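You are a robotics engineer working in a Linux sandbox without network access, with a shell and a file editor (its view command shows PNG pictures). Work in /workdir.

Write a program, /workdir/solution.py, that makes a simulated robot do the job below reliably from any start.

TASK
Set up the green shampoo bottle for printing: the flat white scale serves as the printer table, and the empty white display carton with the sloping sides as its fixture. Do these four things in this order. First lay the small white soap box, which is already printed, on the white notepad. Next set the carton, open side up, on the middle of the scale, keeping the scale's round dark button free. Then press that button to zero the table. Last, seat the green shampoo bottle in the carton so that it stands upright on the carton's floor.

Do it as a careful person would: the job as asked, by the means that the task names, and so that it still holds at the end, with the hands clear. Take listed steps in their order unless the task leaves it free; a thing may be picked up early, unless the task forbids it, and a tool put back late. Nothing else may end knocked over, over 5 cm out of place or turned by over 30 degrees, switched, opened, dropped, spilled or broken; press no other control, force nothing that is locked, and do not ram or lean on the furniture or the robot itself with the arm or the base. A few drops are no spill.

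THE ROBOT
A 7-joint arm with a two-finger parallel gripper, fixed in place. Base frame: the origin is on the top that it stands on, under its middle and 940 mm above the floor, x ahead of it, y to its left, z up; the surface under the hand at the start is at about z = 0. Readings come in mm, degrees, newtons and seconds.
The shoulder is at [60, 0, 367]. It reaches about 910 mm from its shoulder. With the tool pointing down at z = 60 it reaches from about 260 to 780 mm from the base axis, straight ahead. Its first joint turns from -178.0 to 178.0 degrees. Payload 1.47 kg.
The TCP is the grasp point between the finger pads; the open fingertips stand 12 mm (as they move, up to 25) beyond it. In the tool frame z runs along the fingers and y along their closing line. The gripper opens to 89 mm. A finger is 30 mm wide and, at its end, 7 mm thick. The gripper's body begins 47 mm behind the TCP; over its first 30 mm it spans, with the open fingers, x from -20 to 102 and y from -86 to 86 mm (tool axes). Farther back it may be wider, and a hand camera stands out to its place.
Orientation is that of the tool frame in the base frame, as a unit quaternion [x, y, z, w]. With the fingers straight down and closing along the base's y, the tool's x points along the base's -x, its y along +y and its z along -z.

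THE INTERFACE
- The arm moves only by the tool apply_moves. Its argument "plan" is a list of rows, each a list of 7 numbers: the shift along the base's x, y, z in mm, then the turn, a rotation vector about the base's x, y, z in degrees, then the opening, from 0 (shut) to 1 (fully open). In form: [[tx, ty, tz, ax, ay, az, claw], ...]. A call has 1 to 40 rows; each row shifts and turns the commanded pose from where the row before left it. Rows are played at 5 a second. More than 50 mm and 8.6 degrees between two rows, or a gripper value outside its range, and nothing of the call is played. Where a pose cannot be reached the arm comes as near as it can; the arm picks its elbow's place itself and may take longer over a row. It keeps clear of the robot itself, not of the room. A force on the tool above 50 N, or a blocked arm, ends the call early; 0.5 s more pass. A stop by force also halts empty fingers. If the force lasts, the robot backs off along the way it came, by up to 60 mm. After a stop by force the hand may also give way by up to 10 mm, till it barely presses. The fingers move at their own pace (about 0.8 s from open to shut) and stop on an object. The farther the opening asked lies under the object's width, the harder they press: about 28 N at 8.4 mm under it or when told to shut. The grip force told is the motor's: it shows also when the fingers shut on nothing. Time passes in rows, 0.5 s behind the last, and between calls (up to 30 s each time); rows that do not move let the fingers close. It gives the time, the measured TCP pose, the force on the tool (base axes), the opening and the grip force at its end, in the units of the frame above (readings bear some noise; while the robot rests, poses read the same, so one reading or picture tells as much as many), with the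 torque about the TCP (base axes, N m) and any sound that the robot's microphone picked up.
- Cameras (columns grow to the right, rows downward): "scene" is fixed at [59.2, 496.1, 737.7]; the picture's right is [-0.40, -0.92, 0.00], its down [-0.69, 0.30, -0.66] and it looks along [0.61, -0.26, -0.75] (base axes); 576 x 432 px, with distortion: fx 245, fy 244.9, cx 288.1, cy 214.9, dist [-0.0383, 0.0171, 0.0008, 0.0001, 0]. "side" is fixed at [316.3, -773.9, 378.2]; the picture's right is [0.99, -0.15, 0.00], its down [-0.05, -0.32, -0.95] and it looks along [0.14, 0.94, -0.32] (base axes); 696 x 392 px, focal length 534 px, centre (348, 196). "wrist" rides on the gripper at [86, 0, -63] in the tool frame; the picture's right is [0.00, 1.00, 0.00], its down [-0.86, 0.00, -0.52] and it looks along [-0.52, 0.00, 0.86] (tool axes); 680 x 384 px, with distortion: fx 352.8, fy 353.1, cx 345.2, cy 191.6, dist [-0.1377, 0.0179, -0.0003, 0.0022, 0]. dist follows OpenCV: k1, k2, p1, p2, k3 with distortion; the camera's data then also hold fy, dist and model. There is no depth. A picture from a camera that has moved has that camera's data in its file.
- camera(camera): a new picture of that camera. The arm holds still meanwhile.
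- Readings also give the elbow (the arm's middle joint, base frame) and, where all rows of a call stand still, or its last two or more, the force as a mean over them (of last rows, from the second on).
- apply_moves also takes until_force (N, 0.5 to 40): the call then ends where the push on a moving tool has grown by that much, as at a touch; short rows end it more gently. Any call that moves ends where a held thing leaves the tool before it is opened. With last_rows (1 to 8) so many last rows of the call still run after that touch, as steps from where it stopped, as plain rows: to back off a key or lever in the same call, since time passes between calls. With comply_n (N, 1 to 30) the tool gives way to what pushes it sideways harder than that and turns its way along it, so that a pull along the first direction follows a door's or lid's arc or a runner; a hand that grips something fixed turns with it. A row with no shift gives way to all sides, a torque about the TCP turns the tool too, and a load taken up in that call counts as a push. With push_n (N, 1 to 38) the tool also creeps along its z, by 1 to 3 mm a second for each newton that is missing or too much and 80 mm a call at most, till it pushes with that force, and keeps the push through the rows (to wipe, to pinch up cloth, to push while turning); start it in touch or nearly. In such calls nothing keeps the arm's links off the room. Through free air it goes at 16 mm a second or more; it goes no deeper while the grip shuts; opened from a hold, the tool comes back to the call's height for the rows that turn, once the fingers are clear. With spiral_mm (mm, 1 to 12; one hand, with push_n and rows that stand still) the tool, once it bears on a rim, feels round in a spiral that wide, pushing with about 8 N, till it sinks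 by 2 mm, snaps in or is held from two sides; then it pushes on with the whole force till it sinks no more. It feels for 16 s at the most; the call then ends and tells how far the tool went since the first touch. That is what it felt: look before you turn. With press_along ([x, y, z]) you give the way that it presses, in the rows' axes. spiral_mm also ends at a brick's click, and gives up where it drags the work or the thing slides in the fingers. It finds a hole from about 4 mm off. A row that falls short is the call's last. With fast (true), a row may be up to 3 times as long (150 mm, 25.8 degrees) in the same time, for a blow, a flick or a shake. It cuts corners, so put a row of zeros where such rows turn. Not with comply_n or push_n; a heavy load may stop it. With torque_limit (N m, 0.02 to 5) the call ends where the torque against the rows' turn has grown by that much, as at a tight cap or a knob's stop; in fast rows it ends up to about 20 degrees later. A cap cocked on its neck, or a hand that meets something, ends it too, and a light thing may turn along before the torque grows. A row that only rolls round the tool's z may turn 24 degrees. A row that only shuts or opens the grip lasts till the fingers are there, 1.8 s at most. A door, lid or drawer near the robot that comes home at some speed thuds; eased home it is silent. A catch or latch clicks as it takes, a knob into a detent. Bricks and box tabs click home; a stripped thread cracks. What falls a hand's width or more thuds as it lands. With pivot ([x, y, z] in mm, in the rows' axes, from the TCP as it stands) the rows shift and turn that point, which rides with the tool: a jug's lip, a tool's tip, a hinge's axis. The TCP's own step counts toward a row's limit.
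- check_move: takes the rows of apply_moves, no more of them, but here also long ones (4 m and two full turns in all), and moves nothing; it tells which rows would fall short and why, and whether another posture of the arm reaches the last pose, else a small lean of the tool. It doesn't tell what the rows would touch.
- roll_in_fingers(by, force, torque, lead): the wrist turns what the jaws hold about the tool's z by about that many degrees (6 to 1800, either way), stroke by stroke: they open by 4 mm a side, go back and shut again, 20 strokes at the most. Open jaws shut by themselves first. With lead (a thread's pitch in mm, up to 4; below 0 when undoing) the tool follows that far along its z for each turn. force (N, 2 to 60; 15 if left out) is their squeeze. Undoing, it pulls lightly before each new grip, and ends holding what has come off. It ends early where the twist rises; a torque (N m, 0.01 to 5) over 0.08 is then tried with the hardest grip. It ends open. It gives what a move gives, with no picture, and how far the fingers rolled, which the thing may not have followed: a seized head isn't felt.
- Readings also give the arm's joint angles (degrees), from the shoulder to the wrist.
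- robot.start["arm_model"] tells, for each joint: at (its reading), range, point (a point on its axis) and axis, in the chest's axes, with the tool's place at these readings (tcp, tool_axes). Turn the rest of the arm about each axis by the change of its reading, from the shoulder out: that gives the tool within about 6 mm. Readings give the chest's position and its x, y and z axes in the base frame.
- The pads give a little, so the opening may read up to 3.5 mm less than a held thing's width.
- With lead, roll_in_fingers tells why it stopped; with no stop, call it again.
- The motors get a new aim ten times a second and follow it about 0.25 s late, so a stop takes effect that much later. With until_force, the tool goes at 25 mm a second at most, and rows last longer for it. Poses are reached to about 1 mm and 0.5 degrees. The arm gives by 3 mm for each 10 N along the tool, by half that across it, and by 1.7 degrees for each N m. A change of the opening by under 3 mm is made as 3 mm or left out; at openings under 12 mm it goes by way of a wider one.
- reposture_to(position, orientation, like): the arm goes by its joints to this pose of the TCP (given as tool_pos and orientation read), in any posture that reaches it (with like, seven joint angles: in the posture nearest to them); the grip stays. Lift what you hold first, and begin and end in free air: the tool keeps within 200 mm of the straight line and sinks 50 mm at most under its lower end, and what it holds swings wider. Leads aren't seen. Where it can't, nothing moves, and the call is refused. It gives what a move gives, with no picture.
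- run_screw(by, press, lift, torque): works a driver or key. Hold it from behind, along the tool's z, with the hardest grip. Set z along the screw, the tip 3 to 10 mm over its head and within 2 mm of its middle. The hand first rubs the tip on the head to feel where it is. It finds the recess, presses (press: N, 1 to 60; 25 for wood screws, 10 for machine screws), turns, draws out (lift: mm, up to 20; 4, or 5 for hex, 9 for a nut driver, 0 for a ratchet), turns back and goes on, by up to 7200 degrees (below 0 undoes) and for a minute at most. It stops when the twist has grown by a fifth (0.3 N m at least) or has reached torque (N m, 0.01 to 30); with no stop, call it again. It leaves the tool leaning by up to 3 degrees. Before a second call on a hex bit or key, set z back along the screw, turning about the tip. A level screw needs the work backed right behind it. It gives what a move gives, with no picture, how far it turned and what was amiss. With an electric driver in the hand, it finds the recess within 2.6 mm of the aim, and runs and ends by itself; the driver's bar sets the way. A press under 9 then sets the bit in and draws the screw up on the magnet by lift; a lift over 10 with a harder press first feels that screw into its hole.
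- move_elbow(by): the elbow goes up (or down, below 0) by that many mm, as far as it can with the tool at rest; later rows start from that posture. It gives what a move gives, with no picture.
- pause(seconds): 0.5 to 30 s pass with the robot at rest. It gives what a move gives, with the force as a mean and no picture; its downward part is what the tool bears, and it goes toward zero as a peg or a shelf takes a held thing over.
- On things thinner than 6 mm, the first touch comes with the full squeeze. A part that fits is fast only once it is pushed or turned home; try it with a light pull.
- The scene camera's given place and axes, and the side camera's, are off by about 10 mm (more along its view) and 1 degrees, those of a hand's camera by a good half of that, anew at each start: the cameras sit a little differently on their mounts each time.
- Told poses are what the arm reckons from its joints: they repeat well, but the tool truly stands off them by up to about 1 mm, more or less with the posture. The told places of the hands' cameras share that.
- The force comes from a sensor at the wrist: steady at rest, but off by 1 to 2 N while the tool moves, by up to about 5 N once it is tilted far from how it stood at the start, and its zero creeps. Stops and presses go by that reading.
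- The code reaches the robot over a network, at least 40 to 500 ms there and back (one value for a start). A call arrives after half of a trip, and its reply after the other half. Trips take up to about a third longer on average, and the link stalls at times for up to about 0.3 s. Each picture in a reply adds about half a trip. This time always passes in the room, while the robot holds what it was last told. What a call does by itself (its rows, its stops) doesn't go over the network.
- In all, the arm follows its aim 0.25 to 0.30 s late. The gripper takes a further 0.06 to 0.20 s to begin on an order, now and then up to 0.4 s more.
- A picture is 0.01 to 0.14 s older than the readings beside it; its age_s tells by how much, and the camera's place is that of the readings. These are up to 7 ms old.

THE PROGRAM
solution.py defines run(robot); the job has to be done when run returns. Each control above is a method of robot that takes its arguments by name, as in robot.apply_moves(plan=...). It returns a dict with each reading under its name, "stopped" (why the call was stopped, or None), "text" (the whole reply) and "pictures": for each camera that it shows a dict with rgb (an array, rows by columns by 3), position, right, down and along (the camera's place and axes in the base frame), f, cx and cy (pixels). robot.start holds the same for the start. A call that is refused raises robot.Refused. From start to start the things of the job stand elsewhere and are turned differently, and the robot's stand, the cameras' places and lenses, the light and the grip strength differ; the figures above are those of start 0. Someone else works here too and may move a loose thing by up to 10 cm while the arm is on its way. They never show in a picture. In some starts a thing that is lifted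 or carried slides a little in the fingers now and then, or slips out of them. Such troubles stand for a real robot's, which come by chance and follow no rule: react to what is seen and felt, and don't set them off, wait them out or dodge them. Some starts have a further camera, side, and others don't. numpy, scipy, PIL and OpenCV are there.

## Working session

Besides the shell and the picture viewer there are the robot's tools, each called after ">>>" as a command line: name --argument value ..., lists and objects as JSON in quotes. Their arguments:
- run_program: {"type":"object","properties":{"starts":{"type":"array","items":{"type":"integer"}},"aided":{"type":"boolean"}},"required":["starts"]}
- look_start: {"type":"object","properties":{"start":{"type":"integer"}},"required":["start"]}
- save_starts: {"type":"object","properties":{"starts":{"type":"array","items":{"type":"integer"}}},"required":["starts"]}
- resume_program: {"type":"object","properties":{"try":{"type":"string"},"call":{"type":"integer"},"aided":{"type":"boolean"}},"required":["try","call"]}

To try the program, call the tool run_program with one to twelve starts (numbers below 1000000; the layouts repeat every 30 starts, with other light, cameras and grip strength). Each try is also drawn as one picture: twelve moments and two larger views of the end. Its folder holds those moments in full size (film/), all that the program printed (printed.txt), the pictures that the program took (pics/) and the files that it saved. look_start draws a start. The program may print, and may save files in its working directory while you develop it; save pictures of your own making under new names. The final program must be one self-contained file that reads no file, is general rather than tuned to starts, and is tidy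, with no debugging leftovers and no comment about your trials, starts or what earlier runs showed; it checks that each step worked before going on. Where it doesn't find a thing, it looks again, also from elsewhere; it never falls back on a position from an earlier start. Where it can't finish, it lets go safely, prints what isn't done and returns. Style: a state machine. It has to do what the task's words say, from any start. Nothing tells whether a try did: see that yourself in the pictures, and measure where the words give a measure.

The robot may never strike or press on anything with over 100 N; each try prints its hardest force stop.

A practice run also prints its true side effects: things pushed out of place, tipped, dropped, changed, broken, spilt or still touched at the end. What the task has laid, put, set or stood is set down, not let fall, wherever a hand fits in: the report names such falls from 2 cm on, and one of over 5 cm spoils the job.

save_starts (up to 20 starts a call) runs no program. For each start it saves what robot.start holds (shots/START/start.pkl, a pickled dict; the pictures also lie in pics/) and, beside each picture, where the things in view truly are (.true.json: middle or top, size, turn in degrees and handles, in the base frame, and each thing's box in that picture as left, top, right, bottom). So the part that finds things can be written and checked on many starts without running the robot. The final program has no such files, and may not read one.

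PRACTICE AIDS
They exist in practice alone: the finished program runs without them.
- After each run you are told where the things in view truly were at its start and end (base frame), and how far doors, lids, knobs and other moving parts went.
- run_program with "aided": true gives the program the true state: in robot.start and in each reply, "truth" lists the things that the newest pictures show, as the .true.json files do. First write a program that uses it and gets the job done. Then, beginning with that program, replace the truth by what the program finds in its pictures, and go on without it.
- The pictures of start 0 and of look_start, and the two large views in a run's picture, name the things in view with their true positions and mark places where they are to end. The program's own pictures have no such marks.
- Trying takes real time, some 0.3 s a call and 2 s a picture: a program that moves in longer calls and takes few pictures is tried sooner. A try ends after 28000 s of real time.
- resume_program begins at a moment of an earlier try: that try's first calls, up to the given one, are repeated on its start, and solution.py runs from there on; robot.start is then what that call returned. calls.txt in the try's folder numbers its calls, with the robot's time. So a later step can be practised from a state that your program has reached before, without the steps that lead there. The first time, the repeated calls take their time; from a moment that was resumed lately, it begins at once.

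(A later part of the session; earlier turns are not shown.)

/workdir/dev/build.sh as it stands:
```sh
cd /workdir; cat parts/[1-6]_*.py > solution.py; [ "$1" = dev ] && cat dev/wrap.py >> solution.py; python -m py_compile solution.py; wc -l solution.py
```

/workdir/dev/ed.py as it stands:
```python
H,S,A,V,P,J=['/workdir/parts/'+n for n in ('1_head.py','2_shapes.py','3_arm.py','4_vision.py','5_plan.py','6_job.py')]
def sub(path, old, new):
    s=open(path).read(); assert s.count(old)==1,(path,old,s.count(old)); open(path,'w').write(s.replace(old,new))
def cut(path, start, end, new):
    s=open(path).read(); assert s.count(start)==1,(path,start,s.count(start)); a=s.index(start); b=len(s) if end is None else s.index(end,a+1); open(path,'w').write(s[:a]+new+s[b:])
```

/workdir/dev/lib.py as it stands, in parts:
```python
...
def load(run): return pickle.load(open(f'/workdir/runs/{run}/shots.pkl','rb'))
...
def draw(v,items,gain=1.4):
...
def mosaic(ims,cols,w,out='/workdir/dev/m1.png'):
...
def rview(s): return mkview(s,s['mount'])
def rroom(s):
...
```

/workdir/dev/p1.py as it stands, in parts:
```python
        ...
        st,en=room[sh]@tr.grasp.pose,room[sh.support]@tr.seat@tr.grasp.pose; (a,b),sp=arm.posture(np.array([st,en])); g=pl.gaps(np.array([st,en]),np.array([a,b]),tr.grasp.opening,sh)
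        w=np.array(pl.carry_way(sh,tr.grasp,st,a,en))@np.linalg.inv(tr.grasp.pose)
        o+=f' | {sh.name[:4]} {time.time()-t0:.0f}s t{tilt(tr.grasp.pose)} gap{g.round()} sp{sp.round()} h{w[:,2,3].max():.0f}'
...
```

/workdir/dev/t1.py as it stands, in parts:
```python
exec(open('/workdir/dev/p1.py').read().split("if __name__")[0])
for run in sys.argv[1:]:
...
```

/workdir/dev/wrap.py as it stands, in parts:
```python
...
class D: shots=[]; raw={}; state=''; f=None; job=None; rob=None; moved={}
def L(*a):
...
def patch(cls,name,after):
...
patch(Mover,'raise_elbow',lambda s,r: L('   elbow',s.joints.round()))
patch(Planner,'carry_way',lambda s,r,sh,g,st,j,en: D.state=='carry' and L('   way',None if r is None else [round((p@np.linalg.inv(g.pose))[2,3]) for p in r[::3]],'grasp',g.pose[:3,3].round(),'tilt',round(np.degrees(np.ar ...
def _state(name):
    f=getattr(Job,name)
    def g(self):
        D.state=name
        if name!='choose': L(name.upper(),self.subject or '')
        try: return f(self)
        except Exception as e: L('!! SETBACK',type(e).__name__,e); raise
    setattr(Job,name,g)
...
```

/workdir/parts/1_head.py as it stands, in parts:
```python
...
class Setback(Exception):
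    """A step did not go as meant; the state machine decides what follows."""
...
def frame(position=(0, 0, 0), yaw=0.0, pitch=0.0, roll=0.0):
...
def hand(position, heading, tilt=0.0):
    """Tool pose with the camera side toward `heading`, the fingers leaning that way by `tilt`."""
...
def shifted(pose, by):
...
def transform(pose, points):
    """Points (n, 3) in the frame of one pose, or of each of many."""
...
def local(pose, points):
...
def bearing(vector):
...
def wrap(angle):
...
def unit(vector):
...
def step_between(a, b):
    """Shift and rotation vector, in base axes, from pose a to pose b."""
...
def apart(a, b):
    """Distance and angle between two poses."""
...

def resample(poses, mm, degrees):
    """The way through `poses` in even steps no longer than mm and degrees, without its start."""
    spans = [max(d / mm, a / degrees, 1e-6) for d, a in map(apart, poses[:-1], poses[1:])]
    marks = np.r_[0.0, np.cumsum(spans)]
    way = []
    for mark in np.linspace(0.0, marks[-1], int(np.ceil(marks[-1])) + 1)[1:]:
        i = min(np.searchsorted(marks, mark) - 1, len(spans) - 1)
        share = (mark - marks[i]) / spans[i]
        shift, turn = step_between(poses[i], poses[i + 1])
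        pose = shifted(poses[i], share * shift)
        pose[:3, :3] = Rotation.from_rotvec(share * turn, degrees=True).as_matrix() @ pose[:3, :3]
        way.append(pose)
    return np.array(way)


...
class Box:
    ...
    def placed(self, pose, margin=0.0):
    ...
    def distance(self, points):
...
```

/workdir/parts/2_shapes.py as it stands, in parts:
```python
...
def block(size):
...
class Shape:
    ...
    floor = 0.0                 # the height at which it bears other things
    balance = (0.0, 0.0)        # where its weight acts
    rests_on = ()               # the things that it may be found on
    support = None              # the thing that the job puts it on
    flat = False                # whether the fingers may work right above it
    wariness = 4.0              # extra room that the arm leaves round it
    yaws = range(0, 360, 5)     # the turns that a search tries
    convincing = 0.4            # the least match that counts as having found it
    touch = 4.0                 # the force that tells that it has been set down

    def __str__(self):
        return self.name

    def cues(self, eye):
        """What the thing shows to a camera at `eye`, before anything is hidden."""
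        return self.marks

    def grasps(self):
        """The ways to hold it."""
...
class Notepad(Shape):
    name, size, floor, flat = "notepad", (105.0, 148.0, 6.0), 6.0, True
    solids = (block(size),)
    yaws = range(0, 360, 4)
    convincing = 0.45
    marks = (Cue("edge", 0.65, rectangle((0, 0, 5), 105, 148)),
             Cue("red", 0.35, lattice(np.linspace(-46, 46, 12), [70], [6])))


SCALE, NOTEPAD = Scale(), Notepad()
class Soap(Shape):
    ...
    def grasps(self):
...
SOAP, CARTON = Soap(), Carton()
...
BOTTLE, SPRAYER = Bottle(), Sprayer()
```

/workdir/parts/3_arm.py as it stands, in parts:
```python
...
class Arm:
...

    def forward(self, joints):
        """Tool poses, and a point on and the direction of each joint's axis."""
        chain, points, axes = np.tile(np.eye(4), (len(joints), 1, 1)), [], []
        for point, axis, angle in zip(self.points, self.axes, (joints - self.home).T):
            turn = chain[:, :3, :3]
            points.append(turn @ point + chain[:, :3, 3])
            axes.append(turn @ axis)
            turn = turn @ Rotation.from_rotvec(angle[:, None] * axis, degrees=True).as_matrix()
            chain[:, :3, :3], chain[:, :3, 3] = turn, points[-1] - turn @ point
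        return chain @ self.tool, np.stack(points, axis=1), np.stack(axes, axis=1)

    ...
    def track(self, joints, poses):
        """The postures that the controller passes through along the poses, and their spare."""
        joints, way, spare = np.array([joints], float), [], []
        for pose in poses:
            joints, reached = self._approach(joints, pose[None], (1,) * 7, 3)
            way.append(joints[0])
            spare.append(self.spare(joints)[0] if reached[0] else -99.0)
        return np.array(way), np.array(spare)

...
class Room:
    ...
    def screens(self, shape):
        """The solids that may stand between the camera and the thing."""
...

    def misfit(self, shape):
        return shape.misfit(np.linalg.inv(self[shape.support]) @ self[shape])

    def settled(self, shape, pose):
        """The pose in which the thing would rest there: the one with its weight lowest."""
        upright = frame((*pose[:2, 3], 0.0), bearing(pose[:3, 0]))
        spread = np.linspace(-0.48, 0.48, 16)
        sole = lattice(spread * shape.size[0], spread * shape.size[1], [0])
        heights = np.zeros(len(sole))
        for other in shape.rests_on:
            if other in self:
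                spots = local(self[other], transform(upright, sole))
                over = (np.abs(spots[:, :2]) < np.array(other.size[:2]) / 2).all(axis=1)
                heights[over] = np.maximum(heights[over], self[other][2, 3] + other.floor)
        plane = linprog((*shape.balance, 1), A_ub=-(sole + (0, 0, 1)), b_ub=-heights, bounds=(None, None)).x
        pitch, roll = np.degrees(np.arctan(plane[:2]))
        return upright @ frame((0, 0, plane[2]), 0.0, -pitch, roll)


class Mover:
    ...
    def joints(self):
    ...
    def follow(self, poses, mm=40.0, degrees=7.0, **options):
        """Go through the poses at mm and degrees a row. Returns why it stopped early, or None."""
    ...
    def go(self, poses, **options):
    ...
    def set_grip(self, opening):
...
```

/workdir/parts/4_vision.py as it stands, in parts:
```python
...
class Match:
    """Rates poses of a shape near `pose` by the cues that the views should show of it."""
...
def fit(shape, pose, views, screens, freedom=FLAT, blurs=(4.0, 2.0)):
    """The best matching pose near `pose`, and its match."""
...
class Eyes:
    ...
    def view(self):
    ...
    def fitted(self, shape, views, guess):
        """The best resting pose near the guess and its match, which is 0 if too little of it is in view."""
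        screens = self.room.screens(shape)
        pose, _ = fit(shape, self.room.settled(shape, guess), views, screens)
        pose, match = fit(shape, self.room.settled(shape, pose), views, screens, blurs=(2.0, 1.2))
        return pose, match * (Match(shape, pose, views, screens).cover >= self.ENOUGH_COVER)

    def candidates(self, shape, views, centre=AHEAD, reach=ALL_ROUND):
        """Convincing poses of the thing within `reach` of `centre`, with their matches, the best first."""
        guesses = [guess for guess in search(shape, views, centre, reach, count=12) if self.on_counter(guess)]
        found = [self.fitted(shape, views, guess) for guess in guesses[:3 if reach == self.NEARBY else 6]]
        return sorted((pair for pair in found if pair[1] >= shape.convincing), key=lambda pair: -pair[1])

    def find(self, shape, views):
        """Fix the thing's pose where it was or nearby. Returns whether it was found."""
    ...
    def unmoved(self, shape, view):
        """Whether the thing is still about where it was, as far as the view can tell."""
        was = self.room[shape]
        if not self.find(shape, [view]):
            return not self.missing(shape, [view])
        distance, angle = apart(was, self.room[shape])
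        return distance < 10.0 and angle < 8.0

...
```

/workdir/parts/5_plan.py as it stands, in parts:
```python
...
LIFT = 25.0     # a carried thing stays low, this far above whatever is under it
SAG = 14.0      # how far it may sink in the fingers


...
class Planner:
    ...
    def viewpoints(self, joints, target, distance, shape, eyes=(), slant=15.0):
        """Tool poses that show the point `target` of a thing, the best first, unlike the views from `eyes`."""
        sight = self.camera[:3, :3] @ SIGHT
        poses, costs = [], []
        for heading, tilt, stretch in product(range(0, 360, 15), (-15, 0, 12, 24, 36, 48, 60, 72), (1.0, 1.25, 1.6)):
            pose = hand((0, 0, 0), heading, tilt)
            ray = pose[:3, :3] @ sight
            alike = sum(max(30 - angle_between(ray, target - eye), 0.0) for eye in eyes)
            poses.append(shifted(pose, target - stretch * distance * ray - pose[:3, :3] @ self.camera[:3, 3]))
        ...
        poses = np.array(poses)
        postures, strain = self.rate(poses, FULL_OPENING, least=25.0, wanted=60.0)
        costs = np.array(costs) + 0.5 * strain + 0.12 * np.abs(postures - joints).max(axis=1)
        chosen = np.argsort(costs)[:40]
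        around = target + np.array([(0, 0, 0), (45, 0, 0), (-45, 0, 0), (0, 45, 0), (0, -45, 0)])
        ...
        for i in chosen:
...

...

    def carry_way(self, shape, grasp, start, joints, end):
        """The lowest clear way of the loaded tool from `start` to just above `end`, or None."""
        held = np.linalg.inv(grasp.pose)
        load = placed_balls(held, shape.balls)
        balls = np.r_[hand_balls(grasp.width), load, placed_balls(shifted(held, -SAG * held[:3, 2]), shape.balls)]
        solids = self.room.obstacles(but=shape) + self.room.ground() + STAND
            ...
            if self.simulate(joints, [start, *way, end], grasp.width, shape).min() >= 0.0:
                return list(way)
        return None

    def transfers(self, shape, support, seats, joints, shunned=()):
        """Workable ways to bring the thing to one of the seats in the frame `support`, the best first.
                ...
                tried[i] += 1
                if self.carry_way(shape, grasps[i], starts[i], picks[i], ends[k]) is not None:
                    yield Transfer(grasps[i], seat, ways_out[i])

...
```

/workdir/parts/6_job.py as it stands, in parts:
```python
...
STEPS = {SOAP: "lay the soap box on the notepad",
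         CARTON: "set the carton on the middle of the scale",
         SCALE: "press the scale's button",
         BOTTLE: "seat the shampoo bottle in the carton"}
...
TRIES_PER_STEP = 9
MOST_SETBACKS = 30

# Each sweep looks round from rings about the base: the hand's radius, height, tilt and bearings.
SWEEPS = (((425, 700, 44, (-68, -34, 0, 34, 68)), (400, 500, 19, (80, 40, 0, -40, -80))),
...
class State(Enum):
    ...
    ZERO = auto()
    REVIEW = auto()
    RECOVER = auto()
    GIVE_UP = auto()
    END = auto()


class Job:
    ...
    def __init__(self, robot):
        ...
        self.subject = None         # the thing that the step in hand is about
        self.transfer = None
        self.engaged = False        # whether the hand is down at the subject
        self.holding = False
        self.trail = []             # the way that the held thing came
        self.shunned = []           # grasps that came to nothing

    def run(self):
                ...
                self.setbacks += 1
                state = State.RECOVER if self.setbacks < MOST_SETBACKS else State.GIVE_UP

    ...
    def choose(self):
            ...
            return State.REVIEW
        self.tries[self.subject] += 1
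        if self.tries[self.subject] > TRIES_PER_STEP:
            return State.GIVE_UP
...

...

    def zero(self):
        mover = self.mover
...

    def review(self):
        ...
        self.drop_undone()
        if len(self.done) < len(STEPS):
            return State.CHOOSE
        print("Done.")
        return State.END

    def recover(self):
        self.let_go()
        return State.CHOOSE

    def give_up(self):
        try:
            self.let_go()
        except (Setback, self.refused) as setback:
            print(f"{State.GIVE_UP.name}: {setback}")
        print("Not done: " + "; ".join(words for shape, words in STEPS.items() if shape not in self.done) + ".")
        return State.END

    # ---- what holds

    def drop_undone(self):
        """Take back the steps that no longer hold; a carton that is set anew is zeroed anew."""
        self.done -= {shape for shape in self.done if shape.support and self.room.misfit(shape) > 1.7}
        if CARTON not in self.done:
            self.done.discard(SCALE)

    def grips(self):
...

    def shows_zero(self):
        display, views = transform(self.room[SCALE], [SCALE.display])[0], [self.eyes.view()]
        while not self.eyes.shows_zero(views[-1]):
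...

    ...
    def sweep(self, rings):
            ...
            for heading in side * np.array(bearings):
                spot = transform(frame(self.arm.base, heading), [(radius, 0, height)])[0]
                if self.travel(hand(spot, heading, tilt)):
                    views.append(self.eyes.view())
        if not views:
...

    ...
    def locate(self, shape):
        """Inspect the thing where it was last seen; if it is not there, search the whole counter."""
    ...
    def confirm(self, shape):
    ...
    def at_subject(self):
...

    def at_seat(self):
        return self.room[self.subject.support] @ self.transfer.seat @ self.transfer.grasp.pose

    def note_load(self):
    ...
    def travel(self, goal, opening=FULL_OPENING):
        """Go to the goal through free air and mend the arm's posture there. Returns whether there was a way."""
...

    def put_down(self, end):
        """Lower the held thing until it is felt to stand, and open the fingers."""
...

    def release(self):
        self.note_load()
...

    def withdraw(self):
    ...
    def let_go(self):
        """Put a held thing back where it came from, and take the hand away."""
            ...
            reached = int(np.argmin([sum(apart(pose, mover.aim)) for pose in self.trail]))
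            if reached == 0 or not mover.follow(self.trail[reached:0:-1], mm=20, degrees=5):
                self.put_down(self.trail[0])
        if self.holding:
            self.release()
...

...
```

```bash
cd /workdir && cat > dev/t2.py <<'E'
exec(open('/workdir/dev/ed.py').read())
# --- sag per shape
sub(P,"SAG = 14.0      # how far it may sink in the fingers\n","")
sub(P,"shifted(held, -SAG * held[:3, 2])","shifted(held, -shape.sag * held[:3, 2])")
sub(S,"    touch = 4.0                 # the force that tells that it has been set down\n",
"    touch = 4.0                 # the force that tells that it has been set down\n    sag = 16.0                  # how far it may sink in the fingers on its way\n")
sub(S,"    yaws = range(0, 360, 4)\n    outline = block(size)\n","    yaws = range(0, 360, 4)\n    sag = 23.0\n    outline = block(size)\n")
# --- carry ways as a generator
sub(P,'''    def carry_way(self, shape, grasp, start, joints, end):
        """The lowest clear way of the loaded tool from `start` to just above `end`, or None."""''','''    def carry_ways(self, shape, grasp, start, joints, end):
        """Clear ways of the loaded tool from `start` to just above `end`, the lowest first."""''')
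sub(P,'''                return list(way)
        return None
''','''                yield list(way)
''')
sub(P,"if self.carry_way(shape, grasps[i], starts[i], picks[i], ends[k]) is not None:","if any(self.carry_ways(shape, grasps[i], starts[i], picks[i], ends[k])):")
# --- viewpoints: no sprawling postures
sub(P,'''        costs = np.array(costs) + 0.5 * strain + 0.12 * np.abs(postures - joints).max(axis=1)
''','''        sprawl = np.maximum(postures[:, [1, 5]] - (45, 95), 0).sum(axis=1)
        costs = np.array(costs) + 0.5 * strain + sprawl + 0.12 * np.abs(postures - joints).max(axis=1)
''')
# --- settled with slack
sub(A,'''    def settled(self, shape, pose):
        """The pose in which the thing would rest there: the one with its weight lowest."""''','''    def settled(self, shape, pose, slack=0.0):
        """The pose in which the thing would rest there, with its weight lowest.

        What it overlaps by less than `slack` is taken to lie beside it."""''')
sub(A,"np.array(other.size[:2]) / 2).all(axis=1)","np.array(other.size[:2]) / 2 - slack).all(axis=1)")
cut(V,"        screens = self.room.screens(shape)\n        pose, _ = fit(","    def candidates(",'''        screens, results = self.room.screens(shape), []
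        at_an_edge = sum(apart(self.room.settled(shape, guess), self.room.settled(shape, guess, 20.0))) > 1.0
        for slack in (0.0, 20.0)[:1 + at_an_edge]:
            pose, _ = fit(shape, self.room.settled(shape, guess, slack), views, screens)
            results.append(fit(shape, self.room.settled(shape, pose, slack), views, screens, blurs=(2.0, 1.2)))
        pose, match = max(results, key=lambda pair: pair[1])
        return pose, match * (Match(shape, pose, views, screens).cover >= self.ENOUGH_COVER)

''')
sub(A,'''    def misfit(self, shape):
''','''    def bottle_on_scale(self):
        return SCALE.solids[0].distance(local(self[SCALE], self[BOTTLE][:3, 3])) < 30.0

    def misfit(self, shape):
''')
sub(A,'''    def forward(self, joints):
''','''    def outlook(self, radius, height, tilt, heading):
        """A tool pose that faces away from the base."""
        return hand(transform(frame(self.base, heading), [(radius, 0, height)])[0], heading, tilt)

    def forward(self, joints):
''')
# --- job
sub(J,'''        self.transfer = None
        self.engaged''','''        self.transfer = None
        self.bottles_place = None   # where the bottle stood, and is parked if it is in the way
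        self.parking = False
        self.engaged''')
sub(J,'''        self.shunned = []           # grasps that came to nothing
''','''        self.shunned = []           # grasps that came to nothing in this step
''')
sub(J,"    REVIEW = auto()\n","    REVIEW = auto()\n    RETIRE = auto()\n")
cut(J,"        self.tries[self.subject] += 1\n","    def zero(self):",'''        self.parking = self.subject in (CARTON, SCALE) and self.room.bottle_on_scale()
        if self.parking:
            self.subject = BOTTLE
        self.tries[self.subject] += 1
        if self.tries[self.subject] > TRIES_PER_STEP:
            return State.GIVE_UP
        return State.ZERO if self.subject is SCALE else State.PLAN

    def plan(self):
        shape = self.subject
        self.locate(shape.support)
        self.locate(shape)
        if self.parking != self.room.bottle_on_scale() and shape is CARTON:
            return State.CHOOSE
        if shape in self.placed and not self.parking and self.room.misfit(shape) <= 1.0:
            self.done.add(shape)
            return State.CHOOSE
        support, seats = self.destination(), shape.seats()
        if shape is CARTON:     # its low front is the bottle's way in
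            toward = unit(self.room[BOTTLE][:3, 3] - support[:3, 3])
            seats = [(seat, cost + 15.0 * (support @ seat)[:3, 1] @ toward) for seat, cost in seats]
        self.transfer = next(self.planner.transfers(shape, support, seats, self.mover.joints, self.shunned), None)
        if self.transfer is None:
            self.tries[shape] += 3
            raise Setback(f"no way to bring the {shape} to the {shape.support}")
        return State.APPROACH

    def approach(self):
        near, hover = self.transfer.way_out
        self.shunned.append(self.at_subject())
        if not self.travel(hover, self.transfer.grasp.opening):
            raise Setback(f"no clear way to the {self.subject}")
        self.confirm(self.subject)
        self.engaged = True
        self.mover.go([near], mm=25)
        self.confirm(self.subject)
        self.mover.go([self.at_subject()], mm=8, until_force=8)
        return State.GRASP

    def grasp(self):
        self.mover.set_grip(0.0)
        if not self.grips():
            raise Setback(f"the fingers did not close on the {self.subject}")
        if self.subject is BOTTLE and self.bottles_place is None:
            self.bottles_place = self.room[BOTTLE]
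        self.placed.discard(self.subject)
        self.holding, self.trail = True, [self.mover.aim]
        return State.CARRY

    def carry(self):
        shape, mover = self.subject, self.mover
        ways = self.planner.carry_ways(shape, self.transfer.grasp, mover.aim, mover.joints, self.at_seat())
        way = next(filter(mover.allows, ways), None)
        if way is None:
            raise Setback(f"no way to carry the {shape}")
        self.trail += way
        mover.go(way[:1], mm=12)
        mover.go(way, mm=20, degrees=5)
        self.check_grip()
        if not self.eyes.unmoved(shape.support, self.eyes.view()):
            raise Setback(f"the {shape.support} has been moved")
        return State.SET_DOWN

    def set_down(self):
        height = self.lower(self.at_seat())
        self.check_grip()
        if height > DEEPEST_SAG:
            raise Setback(f"something is under the {self.subject}")
        self.release()
        self.placed.add(self.subject)
        self.withdraw()
        return State.CHECK

    def check(self):
        shape = self.subject
        views = self.locate(shape)
        self.eyes.find(shape.support, views)
        if not self.parking:
            if self.room.misfit(shape) > 1.0:
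                raise Setback(f"the {shape} does not sit well on the {shape.support}")
            self.done.add(shape)
        self.shunned.clear()
        return State.CHOOSE

''')
sub(J,'''        if len(self.done) < len(STEPS):
            return State.CHOOSE
        print("Done.")
        return State.END
''','''        return State.RETIRE if len(self.done) == len(STEPS) else State.CHOOSE
''')
cut(J,"    def recover(self):","    # ---- what holds",'''    def recover(self):
        self.let_go()
        return State.CHOOSE

    def retire(self):
        """Take the hand well clear, and tell how the job stands."""
        try:
            self.let_go()
            self.travel(self.arm.outlook(400, 460, 10, bearing(self.mover.aim[:3, 3] - self.arm.base)))
        except (Setback, self.refused) as setback:
            print(f"{State.RETIRE.name}: {setback}")
        undone = [words for shape, words in STEPS.items() if shape not in self.done]
        print("Not done: " + "; ".join(undone) + "." if undone else "Done.")
        return State.END

''')
s=open(J).read().replace("    GIVE_UP = auto()\n","").replace("State.GIVE_UP","State.RETIRE").replace("    RETIRE = auto()\n    RECOVER = auto()\n","    RECOVER = auto()\n    RETIRE = auto()\n"); open(J,'w').write(s)
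sub(J,"MOST_SETBACKS = 30\n","MOST_SETBACKS = 30\nDEEPEST_SAG = 36.0      # a thing that has sunk farther than this is out of the fingers\n")
sub(J,'''        if CARTON not in self.done:
            self.done.discard(SCALE)
''','''        if CARTON not in self.done:
            self.done -= {SCALE, BOTTLE}
''')
sub(J,'''    def shows_zero(self):
''','''    def check_grip(self):
        self.note_load()
        if not self.grips():
            raise Setback(f"the {self.subject} has slipped out")

    def shows_zero(self):
''')
sub(J,'''                spot = transform(frame(self.arm.base, heading), [(radius, 0, height)])[0]
                if self.travel(hand(spot, heading, tilt)):
''','''                if self.travel(self.arm.outlook(radius, height, tilt, heading)):
''')
sub(J,'''    def at_seat(self):
        return self.room[self.subject.support] @ self.transfer.seat @ self.transfer.grasp.pose
''','''    def destination(self):
        """The frame in which the subject's seats lie."""
        if self.parking:
            return shifted(self.bottles_place, (0, 0, -CARTON.floor))
        return self.room[self.subject.support]

    def at_seat(self):
        return self.destination() @ self.transfer.seat @ self.transfer.grasp.pose
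''')
cut(J,"    def put_down(self, end):","    def release(self):",'''    def lower(self, end):
        """Lower the held thing until it is felt to stand. Returns how far above `end` the tool then is."""
        mover, touch = self.mover, self.subject.touch
        mover.follow([shifted(end, (0, 0, 12))], mm=5, until_force=touch)
        for _ in range(4):      # an early touch counts only once it is felt again
            before = mover.pose[2, 3]
            if not self.grips():
                break
            mover.follow([shifted(end, (0, 0, -24))], mm=2, until_force=touch)
            if mover.pose[2, 3] < end[2, 3] + 4.0 or mover.pose[2, 3] > before - 2.0:
                break
        return mover.pose[2, 3] - end[2, 3]

''')
sub(J,'''            if reached == 0 or not mover.follow(self.trail[reached:0:-1], mm=20, degrees=5):
                self.put_down(self.trail[0])
''','''            if reached:
                mover.follow(self.trail[reached:0:-1], mm=20, degrees=5)
            self.lower(shifted(mover.aim, (0, 0, self.trail[0][2, 3] - mover.aim[2, 3])))
''')
W='/workdir/dev/wrap.py'
cut(W,"patch(Planner,'carry_way'","def _state(","""def _allows(s,r,way):
    g=D.job.transfer.grasp; L('   way',r,[round((p@np.linalg.inv(g.pose))[2,3]) for p in way[::3]],'grasp',g.pose[:3,3].round(),'tilt',round(np.degrees(np.arcsin(g.pose[2,0]))),'J',s.joints.round())
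patch(Mover,'allows',_allows)
""")
sub('/workdir/dev/p1.py',"np.array(pl.carry_way(sh,tr.grasp,st,a,en))","np.array(next(pl.carry_ways(sh,tr.grasp,st,a,en)))")
E
python dev/t2.py; bash dev/build.sh dev; (python dev/p1.py "range(0,10)" & python dev/p1.py "range(10,20)"; wait) 2>&1 | sort -n | cut -c1-170
```

```text
1693 solution.py
 0 | soap 2s t-15 gap[42. 30.] sp[40.  7.] h52 m21 | cart 5s t0 gap[26. 79.] sp[20. 17.] h52 y90 press 0 | sham 5s t30 gap[30. 80.] sp[24. 24.] h107
 1 | soap 2s t-15 gap[42. 26.] sp[34.  7.] h44 m21 | cart 3s t0 gap[77. 95.] sp[23. 17.] h52 y90 press 0 | sham 4s t45 gap[46. 77.] sp[22. 24.] h80
 2 | soap 2s t-15 gap[42. 30.] sp[30. 11.] h52 m21 | cart 4s t0 gap[28. 79.] sp[20. 13.] h53 y90 press 0 | sham 4s t0 gap[78. 75.] sp[45. 32.] h71
 3 | soap 2s t-15 gap[17. 30.] sp[30. 10.] h44 m21 | cart 4s t-15 gap[78. 86.] sp[45. 32.] h52 y90 press 0 | sham 4s t45 gap[25. 76.] sp[40. 25.] h98
 4 | soap 2s t-15 gap[42. 30.] sp[40.  7.] h52 m21 | cart 3s t0 gap[25. 95.] sp[29. 21.] h52 y90 press 0 | sham 5s t30 gap[28. 79.] sp[24. 48.] h71
 5 | soap 13s t-15 gap[42. 30.] sp[22. 10.] h52 m6 | cart 2s t-15 gap[80. 98.] sp[26. 22.] h52 y90 press 0 | sham 4s t0 gap[44. 74.] sp[30. 28.] h71
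 6 | soap 6s t-15 gap[42. 30.] sp[12. 15.] h53 m6 | cart 2s t-15 gap[60. 96.] sp[35. 19.] h52 y90 press -12 | sham 4s t-30 gap[ 6. 80.] sp[21. 23.] h106
 7 | soap 2s t-15 gap[33. 30.] sp[34. 13.] h44 m21 | cart 6s t0 gap[77. 95.] sp[21. 18.] h53 y90 press 0 | sham 4s t0 gap[26. 75.] sp[23. 34.] h71
 8 | soap 2s t-15 gap[42. 30.] sp[41. 16.] h44 m21 | cart 3s t0 gap[30. 95.] sp[33. 19.] h52 y90 press 0 | sham 4s t45 gap[41. 76.] sp[27. 26.] h89
 9 | soap 2s t-15 gap[42. 30.] sp[41. 10.] h44 m21 | cart 2s t0 gap[35. 95.] sp[18. 19.] h52 y90 press 0 | sham 4s t15 gap[25. 75.] sp[35. 25.] h71
10 | soap 2s t-15 gap[42. 30.] sp[ 6. 14.] h52 m21 | cart 2s t0 gap[77. 95.] sp[31. 39.] h52 y90 press 12 | shampoo bottle NONE 0s
11 | soap 2s t-15 gap[42. 30.] sp[36. 10.] h44 m21 | cart 2s t-15 gap[78. 96.] sp[28. 36.] h52 y90 press 0 | sham 4s t30 gap[58. 76.] sp[22. 44.] h89
12 | soap 2s t-15 gap[42. 30.] sp[32. 12.] h44 m21 | cart 5s t-15 gap[38. 79.] sp[28. 32.] h70 y90 press 0 | sham 4s t0 gap[44. 77.] sp[44. 33.] h71
13 | soap 2s t-15 gap[42. 30.] sp[26.  9.] h44 m6 | cart 3s t0 gap[37. 93.] sp[32. 20.] h52 y-90 press 0 | sham 6s t45 gap[42. 76.] sp[42. 21.] h116
14 | soap 2s t-15 gap[42. 30.] sp[32.  5.] h44 m21 | cart 3s t-15 gap[36. 98.] sp[30. 28.] h52 y90 press 0 | sham 4s t15 gap[58. 75.] sp[16. 28.] h71
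15 | soap 10s t-15 gap[42. 30.] sp[14.  6.] h44 m11 | cart 3s t-15 gap[31. 80.] sp[33. 22.] h52 y90 press -12 | sham 5s t15 gap[28. 78.] sp[35. 20.] h80
16 | soap 2s t-15 gap[42. 27.] sp[38.  7.] h44 m21 | cart 3s t-15 gap[69. 96.] sp[40. 37.] h52 y90 press 0 | sham 4s t45 gap[26. 76.] sp[27. 28.] h89
17 | soap 2s t-15 gap[39. 30.] sp[36. 18.] h44 m21 | cart 7s t0 gap[46. 79.] sp[21. 38.] h53 y-90 press 0 | sham 5s t0 gap[92. 74.] sp[35. 47.] h89
18 | soap 2s t-15 gap[42. 30.] sp[37.  8.] h44 m6 | cart 4s t0 gap[45. 95.] sp[33. 19.] h52 y90 press 0 | sham 5s t15 gap[58. 78.] sp[31. 24.] h71
19 | soap 2s t-15 gap[42. 30.] sp[34.  7.] h44 m21 | cart 3s t0 gap[31. 95.] sp[27. 17.] h52 y90 press 0 | sham 4s t15 gap[64. 78.] sp[32. 22.] h71
```

```bash
cd /workdir && cat > dev/t2.py <<'E'
exec(open('/workdir/dev/ed.py').read())
sub(S,"sag = 16.0","sag = 14.0")
cut(A,"    def bottle_on_scale(self):","    def misfit(self, shape):","")
sub(J,'''        if self.parking != self.room.bottle_on_scale() and shape is CARTON:
            return State.CHOOSE
''','')
sub(J,'''        self.parking = self.subject in (CARTON, SCALE) and self.room.bottle_on_scale()
''','''        bottle_is_up = self.bottles_place is not None and self.room[BOTTLE][2, 3] > CARTON.floor / 2
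        self.parking = bottle_is_up and self.subject in (CARTON, SCALE)
''')
E
python dev/t2.py; bash dev/build.sh dev
```

```text
1689 solution.py
```

>>> run_program --starts '[0,1,3,5]' --aided true

```text
start 0: the program ran to its end; ended at 321 s after 128 calls; force stops 0; side effects: none; picture: runs/011_start0/film.png
truly, at the start (base frame, mm): soap box middle [529.0, -178.0, 35.0], turned -45.0 degrees; returns pad middle [244.0, 95.0, 3.0], turned -77.0 degrees; display carton middle [624.0, 107.0, 48.0], turned -46.0 degrees; kitchen scale pan top [529.0, -178.0, 18.0], turned -45.0 degrees; kitchen scale tare button middle [494.0, -291.0, 19.0], slid to -0.0 (shut 0.0, open 2.0); shampoo bottle middle [741.0, 62.0, 91.0], turned -46.0 degrees; display carton top [624.0, 107.0, 3.0], turned -46.0 degrees; kitchen scale middle [516.0, -191.0, 9.0], turned -45.0 degrees; sponge middle [629.0, -354.0, 16.0]; spray bottle trigger middle [736.0, -391.0, 225.0], turned to -0.0 degrees (shut 0.0, open 20.0); spray bottle middle [757.0, -361.0, 135.0], turned 55.0 degrees
truly, at the end (base frame, mm): soap box middle [244.0, 96.0, 23.0], turned 13.0 degrees; returns pad middle [244.0, 95.0, 3.0], turned -77.0 degrees; display carton middle [527.0, -175.0, 65.0], turned 45.0 degrees; kitchen scale pan top [529.0, -178.0, 18.0], turned -45.0 degrees; kitchen scale tare button middle [494.0, -291.0, 19.0], slid to -0.0 (shut 0.0, open 2.0); shampoo bottle middle [528.0, -173.0, 112.0], turned -32.0 degrees; display carton top [527.0, -175.0, 21.0], turned 45.0 degrees
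truly, parts that move: kitchen scale tare button slides from 0 (shut) to 2 (open) mm: -0 at the start, -0 to 1.5 on the way, -0 at the end; spray bottle trigger turns from 0 (shut) to 20 (open) degrees: -0 at the start, -0 to -0 on the way, -0 at the end
Done.

start 1: the program ran to its end; ended at 339 s after 129 calls; force stops 0; side effects: none; picture: runs/011_start1/film.png
truly, at the start (base frame, mm): soap box middle [494.0, -143.0, 35.0], turned -45.0 degrees; returns pad middle [240.0, 27.0, 3.0], turned -152.0 degrees; display carton middle [664.0, 50.0, 48.0], turned 133.0 degrees; kitchen scale pan top [494.0, -143.0, 18.0], turned -45.0 degrees; kitchen scale tare button middle [459.0, -255.0, 19.0], slid to -0.0 (shut 0.0, open 2.0); shampoo bottle middle [842.0, -33.0, 91.0], turned -22.0 degrees; display carton top [664.0, 50.0, 3.0], turned 133.0 degrees; kitchen scale middle [481.0, -155.0, 9.0], turned -45.0 degrees; spray bottle trigger middle [700.0, -355.0, 225.0], turned to -0.0 degrees (shut 0.0, open 20.0); sponge middle [594.0, -318.0, 16.0]; black cloth mask pack middle [359.0, 300.0, 27.0], turned 54.0 degrees; kids mask pack middle [399.0, 289.0, 6.0], turned 121.0 degrees; spray bottle middle [721.0, -325.0, 135.0], turned 55.0 degrees
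truly, at the end (base frame, mm): soap box middle [240.0, 28.0, 23.0], turned -62.0 degrees; returns pad middle [240.0, 27.0, 3.0], turned -152.0 degrees; display carton middle [491.0, -140.0, 65.0], turned 45.0 degrees; kitchen scale pan top [494.0, -143.0, 18.0], turned -45.0 degrees; kitchen scale tare button middle [459.0, -255.0, 19.0], slid to -0.0 (shut 0.0, open 2.0); shampoo bottle middle [493.0, -141.0, 112.0], turned -80.0 degrees; display carton top [491.0, -140.0, 21.0], turned 45.0 degrees; spray bottle trigger middle [700.0, -355.0, 225.0], turned to -0.0 degrees (shut 0.0, open 20.0)
truly, parts that move: kitchen scale tare button slides from 0 (shut) to 2 (open) mm: -0 at the start, -0 to 1.5 on the way, -0 at the end; spray bottle trigger turns from 0 (shut) to 20 (open) degrees: -0 at the start, -0 to -0 on the way, -0 at the end
Done.

start 3: the program ran to its end; ended at 281 s after 125 calls; force stops 0; side effects: none; picture: runs/011_start3/film.png
truly, at the start (base frame, mm): soap box middle [450.0, 148.0, 35.0], turned 0.0 degrees; returns pad middle [250.0, 163.0, 3.0], turned -85.0 degrees; display carton middle [521.0, 346.0, 48.0], turned 112.0 degrees; kitchen scale pan top [450.0, 148.0, 18.0], turned 0.0 degrees; kitchen scale tare button middle [505.0, 44.0, 19.0], slid to -0.0 (shut 0.0, open 2.0); shampoo bottle middle [429.0, 489.0, 91.0], turned 23.0 degrees; black cloth mask pack middle [42.0, 366.0, 27.0], turned 99.0 degrees; kids mask pack middle [78.0, 387.0, 6.0], turned 166.0 degrees; pink and green mask pack middle [45.0, 410.0, 22.0], turned -164.0 degrees; kitchen scale middle [450.0, 130.0, 9.0], turned 0.0 degrees; kids mask pack middle [-102.0, 432.0, 45.0], turned 116.0 degrees; kids mask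 pack middle [-149.0, 412.0, 67.0], turned -173.0 degrees; black cloth mask pack middle [-136.0, 403.0, 31.0], turned 148.0 degrees
truly, at the end (base frame, mm): soap box middle [249.0, 163.0, 23.0], turned 5.0 degrees; returns pad middle [250.0, 163.0, 3.0], turned -85.0 degrees; display carton middle [451.0, 146.0, 65.0], turned 90.0 degrees; kitchen scale tare button middle [505.0, 44.0, 19.0], slid to -0.0 (shut 0.0, open 2.0); shampoo bottle middle [454.0, 147.0, 112.0], turned 53.0 degrees; spray bottle trigger middle [746.0, 144.0, 225.0], turned to -0.0 degrees (shut 0.0, open 20.0)
truly, parts that move: kitchen scale tare button slides from 0 (shut) to 2 (open) mm: -0 at the start, -0 to 1.5 on the way, -0 at the end; spray bottle trigger turns from 0 (shut) to 20 (open) degrees: -0 at the start, -0 to -0 on the way, -0 at the end
Done.

start 5: the program ran to its end; ended at 320 s after 133 calls; force stops 0; side effects: none; picture: runs/011_start5/film.png
truly, at the start (base frame, mm): soap box middle [248.0, -300.0, 35.0], turned -90.0 degrees; returns pad middle [239.0, 158.0, 3.0], turned -160.0 degrees; display carton middle [519.0, -201.0, 48.0], turned 49.0 degrees; kitchen scale pan top [248.0, -300.0, 18.0], turned -90.0 degrees; kitchen scale tare button middle [144.0, -355.0, 19.0], slid to -0.0 (shut 0.0, open 2.0); shampoo bottle middle [537.0, -496.0, 91.0], turned 64.0 degrees; display carton top [519.0, -201.0, 3.0], turned 49.0 degrees; kitchen scale middle [230.0, -300.0, 9.0], turned -90.0 degrees; kids mask pack middle [487.0, 72.0, 6.0], turned 76.0 degrees; black cloth mask pack middle [466.0, 108.0, 27.0], turned 9.0 degrees; pink and green mask pack middle [510.0, 105.0, 22.0], turned 106.0 degrees
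truly, at the end (base frame, mm): soap box middle [239.0, 156.0, 23.0], turned 20.0 degrees; returns pad middle [239.0, 158.0, 3.0], turned -160.0 degrees; display carton middle [250.0, -302.0, 65.0], turned 0.0 degrees; kitchen scale pan top [248.0, -300.0, 18.0], turned -90.0 degrees; kitchen scale tare button middle [144.0, -355.0, 19.0], slid to -0.0 (shut 0.0, open 2.0); shampoo bottle middle [249.0, -310.0, 112.0], turned 139.0 degrees; display carton top [250.0, -302.0, 21.0], turned 0.0 degrees
truly, parts that move: kitchen scale tare button slides from 0 (shut) to 2 (open) mm: -0 at the start, -0 to 1.6 on the way, -0 at the end; spray bottle trigger turns from 0 (shut) to 20 (open) degrees: -0 at the start, -0 to -0 on the way, -0 at the end; barcode scanner trigger turns from 0 (shut) to 12 (open) degrees: -0 at the start, -0 to -0 on the way, -0 at the end
Done.
```

```bash
cd /workdir; python dev/rep.py 011; grep -h "way False" runs/011*/dev.txt
```

```text
== 011_start0
 321.1 END done ['carton', 'scale', 'soap box', 'shampoo bottle'] cpu 97 pics 45 setbacks 0
   min2 {'scal': 0.55, 'note': 0.74, 'soap': 0.56, 'cart': 0.49, 'sham': 0.55} worst 4
== 011_start1
 338.5 END done ['carton', 'scale', 'soap box', 'shampoo bottle'] cpu 94 pics 45 setbacks 0
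   min2 {'scal': 0.54, 'note': 0.52, 'soap': 0.61, 'cart': 0.54, 'sham': 0.62} worst 4
== 011_start3
 280.6 END done ['carton', 'scale', 'soap box', 'shampoo bottle'] cpu 94 pics 45 setbacks 0
   min2 {'scal': 0.57, 'note': 0.59, 'soap': 0.59, 'cart': 0.46, 'sham': 0.6} worst 4
== 011_start5
CARRY  267.2    find carton #38 n1 True m 0.60 cov 0.54 at [ 250 -313   18] err [  0 -11   0] 0
 320.1 END done ['carton', 'scale', 'soap box', 'shampoo bottle'] cpu 93 pics 45 setbacks 0
   min2 {'scal': 0.61, 'note': 0.69, 'soap': 0.51, 'cart': 0.51, 'sham': 0.67} worst 4
```

```bash
cd /workdir && cat > dev/t1.py <<'E'
exec(open('/workdir/dev/lib.py').read())
sh=load('011_start5'); s=sh[38]; v=rview(s); r=rroom(s); r2=rroom(sh[39])
a=draw(v,[(CARTON,r[CARTON],(0,255,255))]); b=draw(v,[(CARTON,r2[CARTON],(0,0,255))])
for p in (r[CARTON],r2[CARTON]):
    m=Match(CARTON,p,[v],r.screens(CARTON)); print(p[:3,3],m(p[None],1.8),m.cover,m.seen)
print(r[BOTTLE][:3,3], s['known']['shampoo bottle'])
mosaic([a,b],2,816)
E
python dev/t1.py
```

```text
[ 249.44 -304.95   18.  ] [0.52] 0.5534285714285714 [0.57 0.52]
[ 249.51 -312.69   18.  ] [0.6] 0.5441428571428572 [0.56 0.52]
[ 249.1  -304.83   52.41] {'name': 'shampoo bottle', 'centre': [249.0, -302.0, 144.0], 'size': [58.0, 45.0, 182.0], 'yaw': 140.0, 'tilt': 0, 'foot_top_z': [53.0, 235.0]}
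```

View /workdir/dev/m1.png

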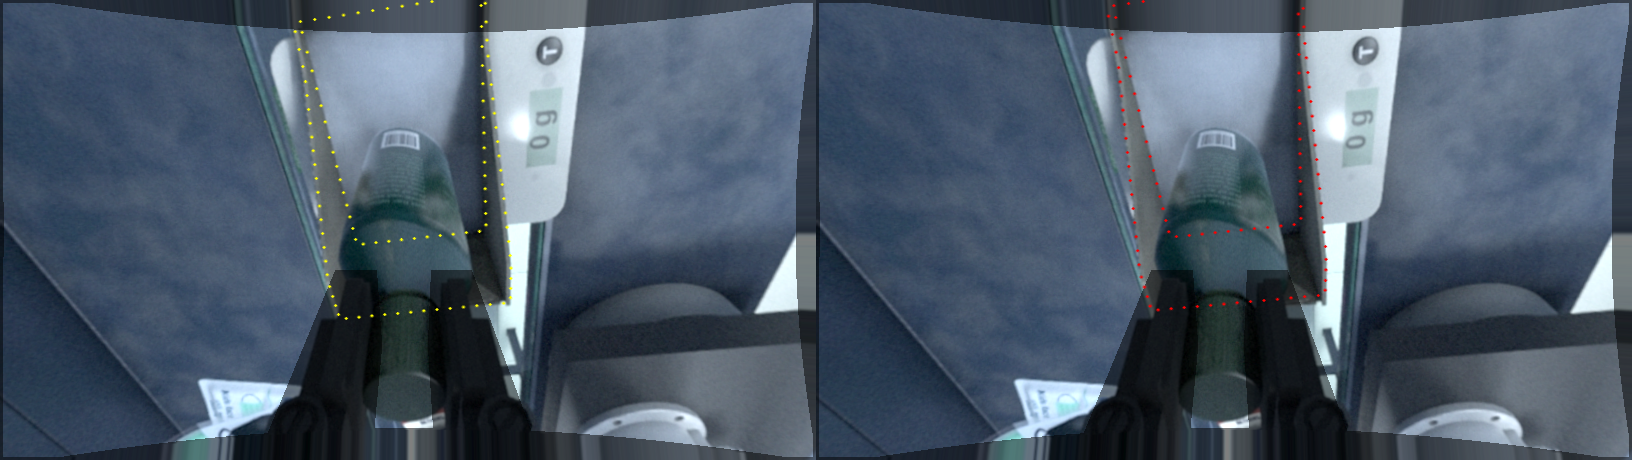

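```bash
cd /workdir && cat > dev/t2.py <<'E'
exec(open('/workdir/dev/ed.py').read())
sub(H,'''def resample(poses''','''def partway(a, b, share):
    """The pose at a share of the way from pose a to pose b."""
    shift, turn = step_between(a, b)
    pose = shifted(a, share * shift)
    pose[:3, :3] = Rotation.from_rotvec(share * turn, degrees=True).as_matrix() @ pose[:3, :3]
    return pose


def resample(poses''')
cut(H,"        share = (mark - marks[i]) / spans[i]","    return np.array(way)","        way.append(partway(poses[i], poses[i + 1], (mark - marks[i]) / spans[i]))\n")
cut(V,"        distance, angle = apart(was, self.room[shape])","    def shows_zero(",'''        now, screens = self.room[shape], self.room.screens(shape)
        distance, angle = apart(was, now)
        if distance < 10.0 and angle < 8.0:
            self.room.poses[shape] = partway(was, now, 0.5)
            return True
        old, new = (Match(shape, pose, [view], screens)(pose[None], 3.0)[0] for pose in (was, now))
        if new < old + 0.12:
            self.room.poses[shape] = was
        return self.room[shape] is was

''')
E
python dev/t2.py; bash dev/build.sh dev
```

```text
1700 solution.py
```

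>>> run_program --starts '[16,17,18,19]' --aided true

```text
start 16: the program ran to its end; ended at 317 s after 129 calls; force stops 0; side effects: none; picture: runs/012_start16/film.png
truly, at the start (base frame, mm): soap box middle [494.0, -213.0, 35.0], turned -45.0 degrees; returns pad middle [154.0, -181.0, 3.0], turned -2.0 degrees; display carton middle [675.0, 41.0, 48.0], turned 37.0 degrees; kitchen scale pan top [494.0, -213.0, 18.0], turned -45.0 degrees; kitchen scale tare button middle [459.0, -326.0, 19.0], slid to -0.0 (shut 0.0, open 2.0); shampoo bottle middle [820.0, -53.0, 91.0], turned -19.0 degrees; display carton top [675.0, 41.0, 3.0], turned 37.0 degrees; black cloth mask pack middle [359.0, 229.0, 27.0], turned 54.0 degrees; kids mask pack middle [399.0, 218.0, 6.0], turned 121.0 degrees; pink and green mask pack middle [393.0, 258.0, 22.0], turned 151.0 degrees; kids mask pack middle [304.0, 378.0, 45.0], turned 71.0 degrees; kids mask pack middle [257.0, 397.0, 67.0], turned 142.0 degrees; black cloth mask pack middle [259.0, 382.0, 31.0], turned 103.0 degrees; kids mask pack middle [270.0, 420.0, 57.0], turned 134.0 degrees; kids mask pack middle [298.0, 423.0, 21.0], turned 55.0 degrees
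truly, at the end (base frame, mm): soap box middle [156.0, -180.0, 23.0], turned -92.0 degrees; returns pad middle [154.0, -181.0, 3.0], turned -2.0 degrees; display carton middle [492.0, -210.0, 65.0], turned 45.0 degrees; kitchen scale pan top [494.0, -213.0, 18.0], turned -45.0 degrees; kitchen scale tare button middle [459.0, -326.0, 19.0], slid to -0.0 (shut 0.0, open 2.0); shampoo bottle middle [492.0, -213.0, 112.0], turned 9.0 degrees; display carton top [492.0, -210.0, 21.0], turned 45.0 degrees
truly, parts that move: kitchen scale tare button slides from 0 (shut) to 2 (open) mm: -0 at the start, -0 to 1.5 on the way, -0 at the end; spray bottle trigger turns from 0 (shut) to 20 (open) degrees: -0 at the start, -0 to -0 on the way, -0 at the end
Done.

start 17: the program ran to its end; ended at 320 s after 127 calls; force stops 0; side effects: none; picture: runs/012_start17/film.png
truly, at the start (base frame, mm): soap box middle [529.0, -390.0, 35.0], turned -45.0 degrees; returns pad middle [141.0, -341.0, 3.0], turned 147.0 degrees; display carton middle [604.0, -103.0, 48.0], turned -157.0 degrees; kitchen scale pan top [529.0, -390.0, 18.0], turned -45.0 degrees; kitchen scale tare button middle [494.0, -503.0, 19.0], slid to -0.0 (shut 0.0, open 2.0); shampoo bottle middle [670.0, -301.0, 91.0], turned -139.0 degrees; kitchen scale middle [516.0, -403.0, 9.0], turned -45.0 degrees
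truly, at the end (base frame, mm): soap box middle [140.0, -340.0, 23.0], turned -124.0 degrees; returns pad middle [141.0, -342.0, 3.0], turned 147.0 degrees; display carton middle [528.0, -388.0, 65.0], turned -135.0 degrees; kitchen scale tare button middle [494.0, -503.0, 19.0], slid to -0.0 (shut 0.0, open 2.0); shampoo bottle middle [527.0, -387.0, 112.0], turned -139.0 degrees
truly, parts that move: kitchen scale tare button slides from 0 (shut) to 2 (open) mm: -0 at the start, -0 to 1.4 on the way, -0 at the end; spray bottle trigger turns from 0 (shut) to 20 (open) degrees: -0 at the start, -0 to -0 on the way, -0 at the end
Done.

start 18: the program ran to its end; ended at 294 s after 127 calls; force stops 0; side effects: none; picture: runs/012_start18/film.png
truly, at the start (base frame, mm): soap box middle [500.0, 198.0, 35.0], turned 0.0 degrees; returns pad middle [211.0, 165.0, 3.0], turned -18.0 degrees; display carton middle [502.0, 449.0, 48.0], turned 112.0 degrees; kitchen scale pan top [500.0, 198.0, 18.0], turned 0.0 degrees; kitchen scale tare button middle [555.0, 94.0, 19.0], slid to -0.0 (shut 0.0, open 2.0); shampoo bottle middle [683.0, 422.0, 91.0], turned -39.0 degrees; black cloth mask pack middle [92.0, 416.0, 27.0], turned 99.0 degrees; kids mask pack middle [128.0, 437.0, 6.0], turned 166.0 degrees; pink and green mask pack middle [95.0, 460.0, 22.0], turned -164.0 degrees; kitchen scale middle [500.0, 180.0, 9.0], turned 0.0 degrees; kids mask pack middle [-52.0, 482.0, 45.0], turned 116.0 degrees; kids mask pack middle [-99.0, 462.0, 67.0], turned -173.0 degrees; black cloth mask pack middle [-86.0, 453.0, 31.0], turned 148.0 degrees
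truly, at the end (base frame, mm): soap box middle [212.0, 166.0, 23.0], turned -19.0 degrees; returns pad middle [211.0, 165.0, 3.0], turned -18.0 degrees; display carton middle [497.0, 199.0, 65.0], turned 90.0 degrees; kitchen scale pan top [500.0, 198.0, 18.0], turned 0.0 degrees; kitchen scale tare button middle [555.0, 94.0, 19.0], slid to -0.0 (shut 0.0, open 2.0); shampoo bottle middle [497.0, 198.0, 112.0], turned -99.0 degrees; display carton top [497.0, 199.0, 21.0], turned 90.0 degrees
truly, parts that move: kitchen scale tare button slides from 0 (shut) to 2 (open) mm: -0 at the start, -0 to 1.4 on the way, -0 at the end; spray bottle trigger turns from 0 (shut) to 20 (open) degrees: -0 at the start, -0 to -0 on the way, -0 at the end
Done.

start 19: the program ran to its end; ended at 298 s after 140 calls; force stops 0; side effects: none; picture: runs/012_start19/film.png
truly, at the start (base frame, mm): soap box middle [494.0, -143.0, 35.0], turned -45.0 degrees; returns pad middle [262.0, 51.0, 3.0], turned -154.0 degrees; display carton middle [619.0, 120.0, 48.0], turned 73.0 degrees; kitchen scale pan top [494.0, -143.0, 18.0], turned -45.0 degrees; kitchen scale tare button middle [459.0, -255.0, 19.0], slid to -0.0 (shut 0.0, open 2.0); shampoo bottle middle [802.0, -111.0, 91.0], turned -23.0 degrees; black cloth mask pack middle [359.0, 300.0, 27.0], turned 54.0 degrees; pink and green mask pack middle [393.0, 329.0, 22.0], turned 151.0 degrees; kids mask pack middle [399.0, 289.0, 6.0], turned 121.0 degrees; kids mask pack middle [304.0, 449.0, 45.0], turned 71.0 degrees; kids mask pack middle [257.0, 468.0, 67.0], turned 142.0 degrees; kids mask pack middle [270.0, 490.0, 57.0], turned 134.0 degrees; black cloth mask pack middle [259.0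, 452.0, 31.0], turned 103.0 degrees; kids mask pack middle [298.0, 494.0, 21.0], turned 55.0 degrees; purple and pink mask pack middle [114.0, 472.0, 23.0], turned 68.0 degrees
truly, at the end (base frame, mm): soap box middle [263.0, 51.0, 23.0], turned -64.0 degrees; returns pad middle [262.0, 51.0, 3.0], turned -154.0 degrees; display carton middle [495.0, -142.0, 65.0], turned 45.0 degrees; kitchen scale pan top [494.0, -143.0, 18.0], turned -45.0 degrees; kitchen scale tare button middle [459.0, -255.0, 19.0], slid to -0.0 (shut 0.0, open 2.0); shampoo bottle middle [495.0, -144.0, 112.0], turned -98.0 degrees; display carton top [495.0, -142.0, 21.0], turned 45.0 degrees
truly, parts that move: kitchen scale tare button slides from 0 (shut) to 2 (open) mm: -0 at the start, -0 to 1.5 on the way, -0 at the end; spray bottle trigger turns from 0 (shut) to 20 (open) degrees: -0 at the start, -0 to -0 on the way, -0 at the end
APPROACH: the soap box has been moved
Done.
```

```bash
cd /workdir; python dev/rep.py 012; grep -h "way False" runs/012*/dev.txt
```

```text
== 012_start16
  99.4    refused reposture it found no way there; nothing moved [-47. -59. -30. 170. -28.  67.  98.] [-75. -53.   0. 172.   0.  61.  75.]
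 317.2 END done ['carton', 'scale', 'soap box', 'shampoo bottle'] cpu 88 pics 45 setbacks 0
   min2 {'scal': 0.55, 'note': 0.77, 'soap': 0.62, 'cart': 0.45, 'sham': 0.6} worst 3
== 012_start17
 320.2 END done ['carton', 'scale', 'soap box', 'shampoo bottle'] cpu 91 pics 45 setbacks 0
   min2 {'scal': 0.61, 'note': 0.82, 'soap': 0.58, 'cart': 0.49, 'sham': 0.59} worst 4
== 012_start18
 293.9 END done ['carton', 'scale', 'soap box', 'shampoo bottle'] cpu 87 pics 45 setbacks 0
   min2 {'scal': 0.6, 'note': 0.75, 'soap': 0.64, 'cart': 0.54, 'sham': 0.64} worst 5
== 012_start19
APPRO  104.1    [truth] soap box [494.0, -143.0, 35.0] -45.0 -> [454.0, -188.0, 35.0] -43.0 tilt 0
 104.1 !! SETBACK Setback the soap box has been moved
 297.5 END done ['carton', 'scale', 'soap box', 'shampoo bottle'] cpu 94 pics 51 setbacks 1
   min2 {'scal': 0.58, 'note': 0.52, 'soap': 0.55, 'cart': 0.47, 'sham': 0.57} worst 4
```

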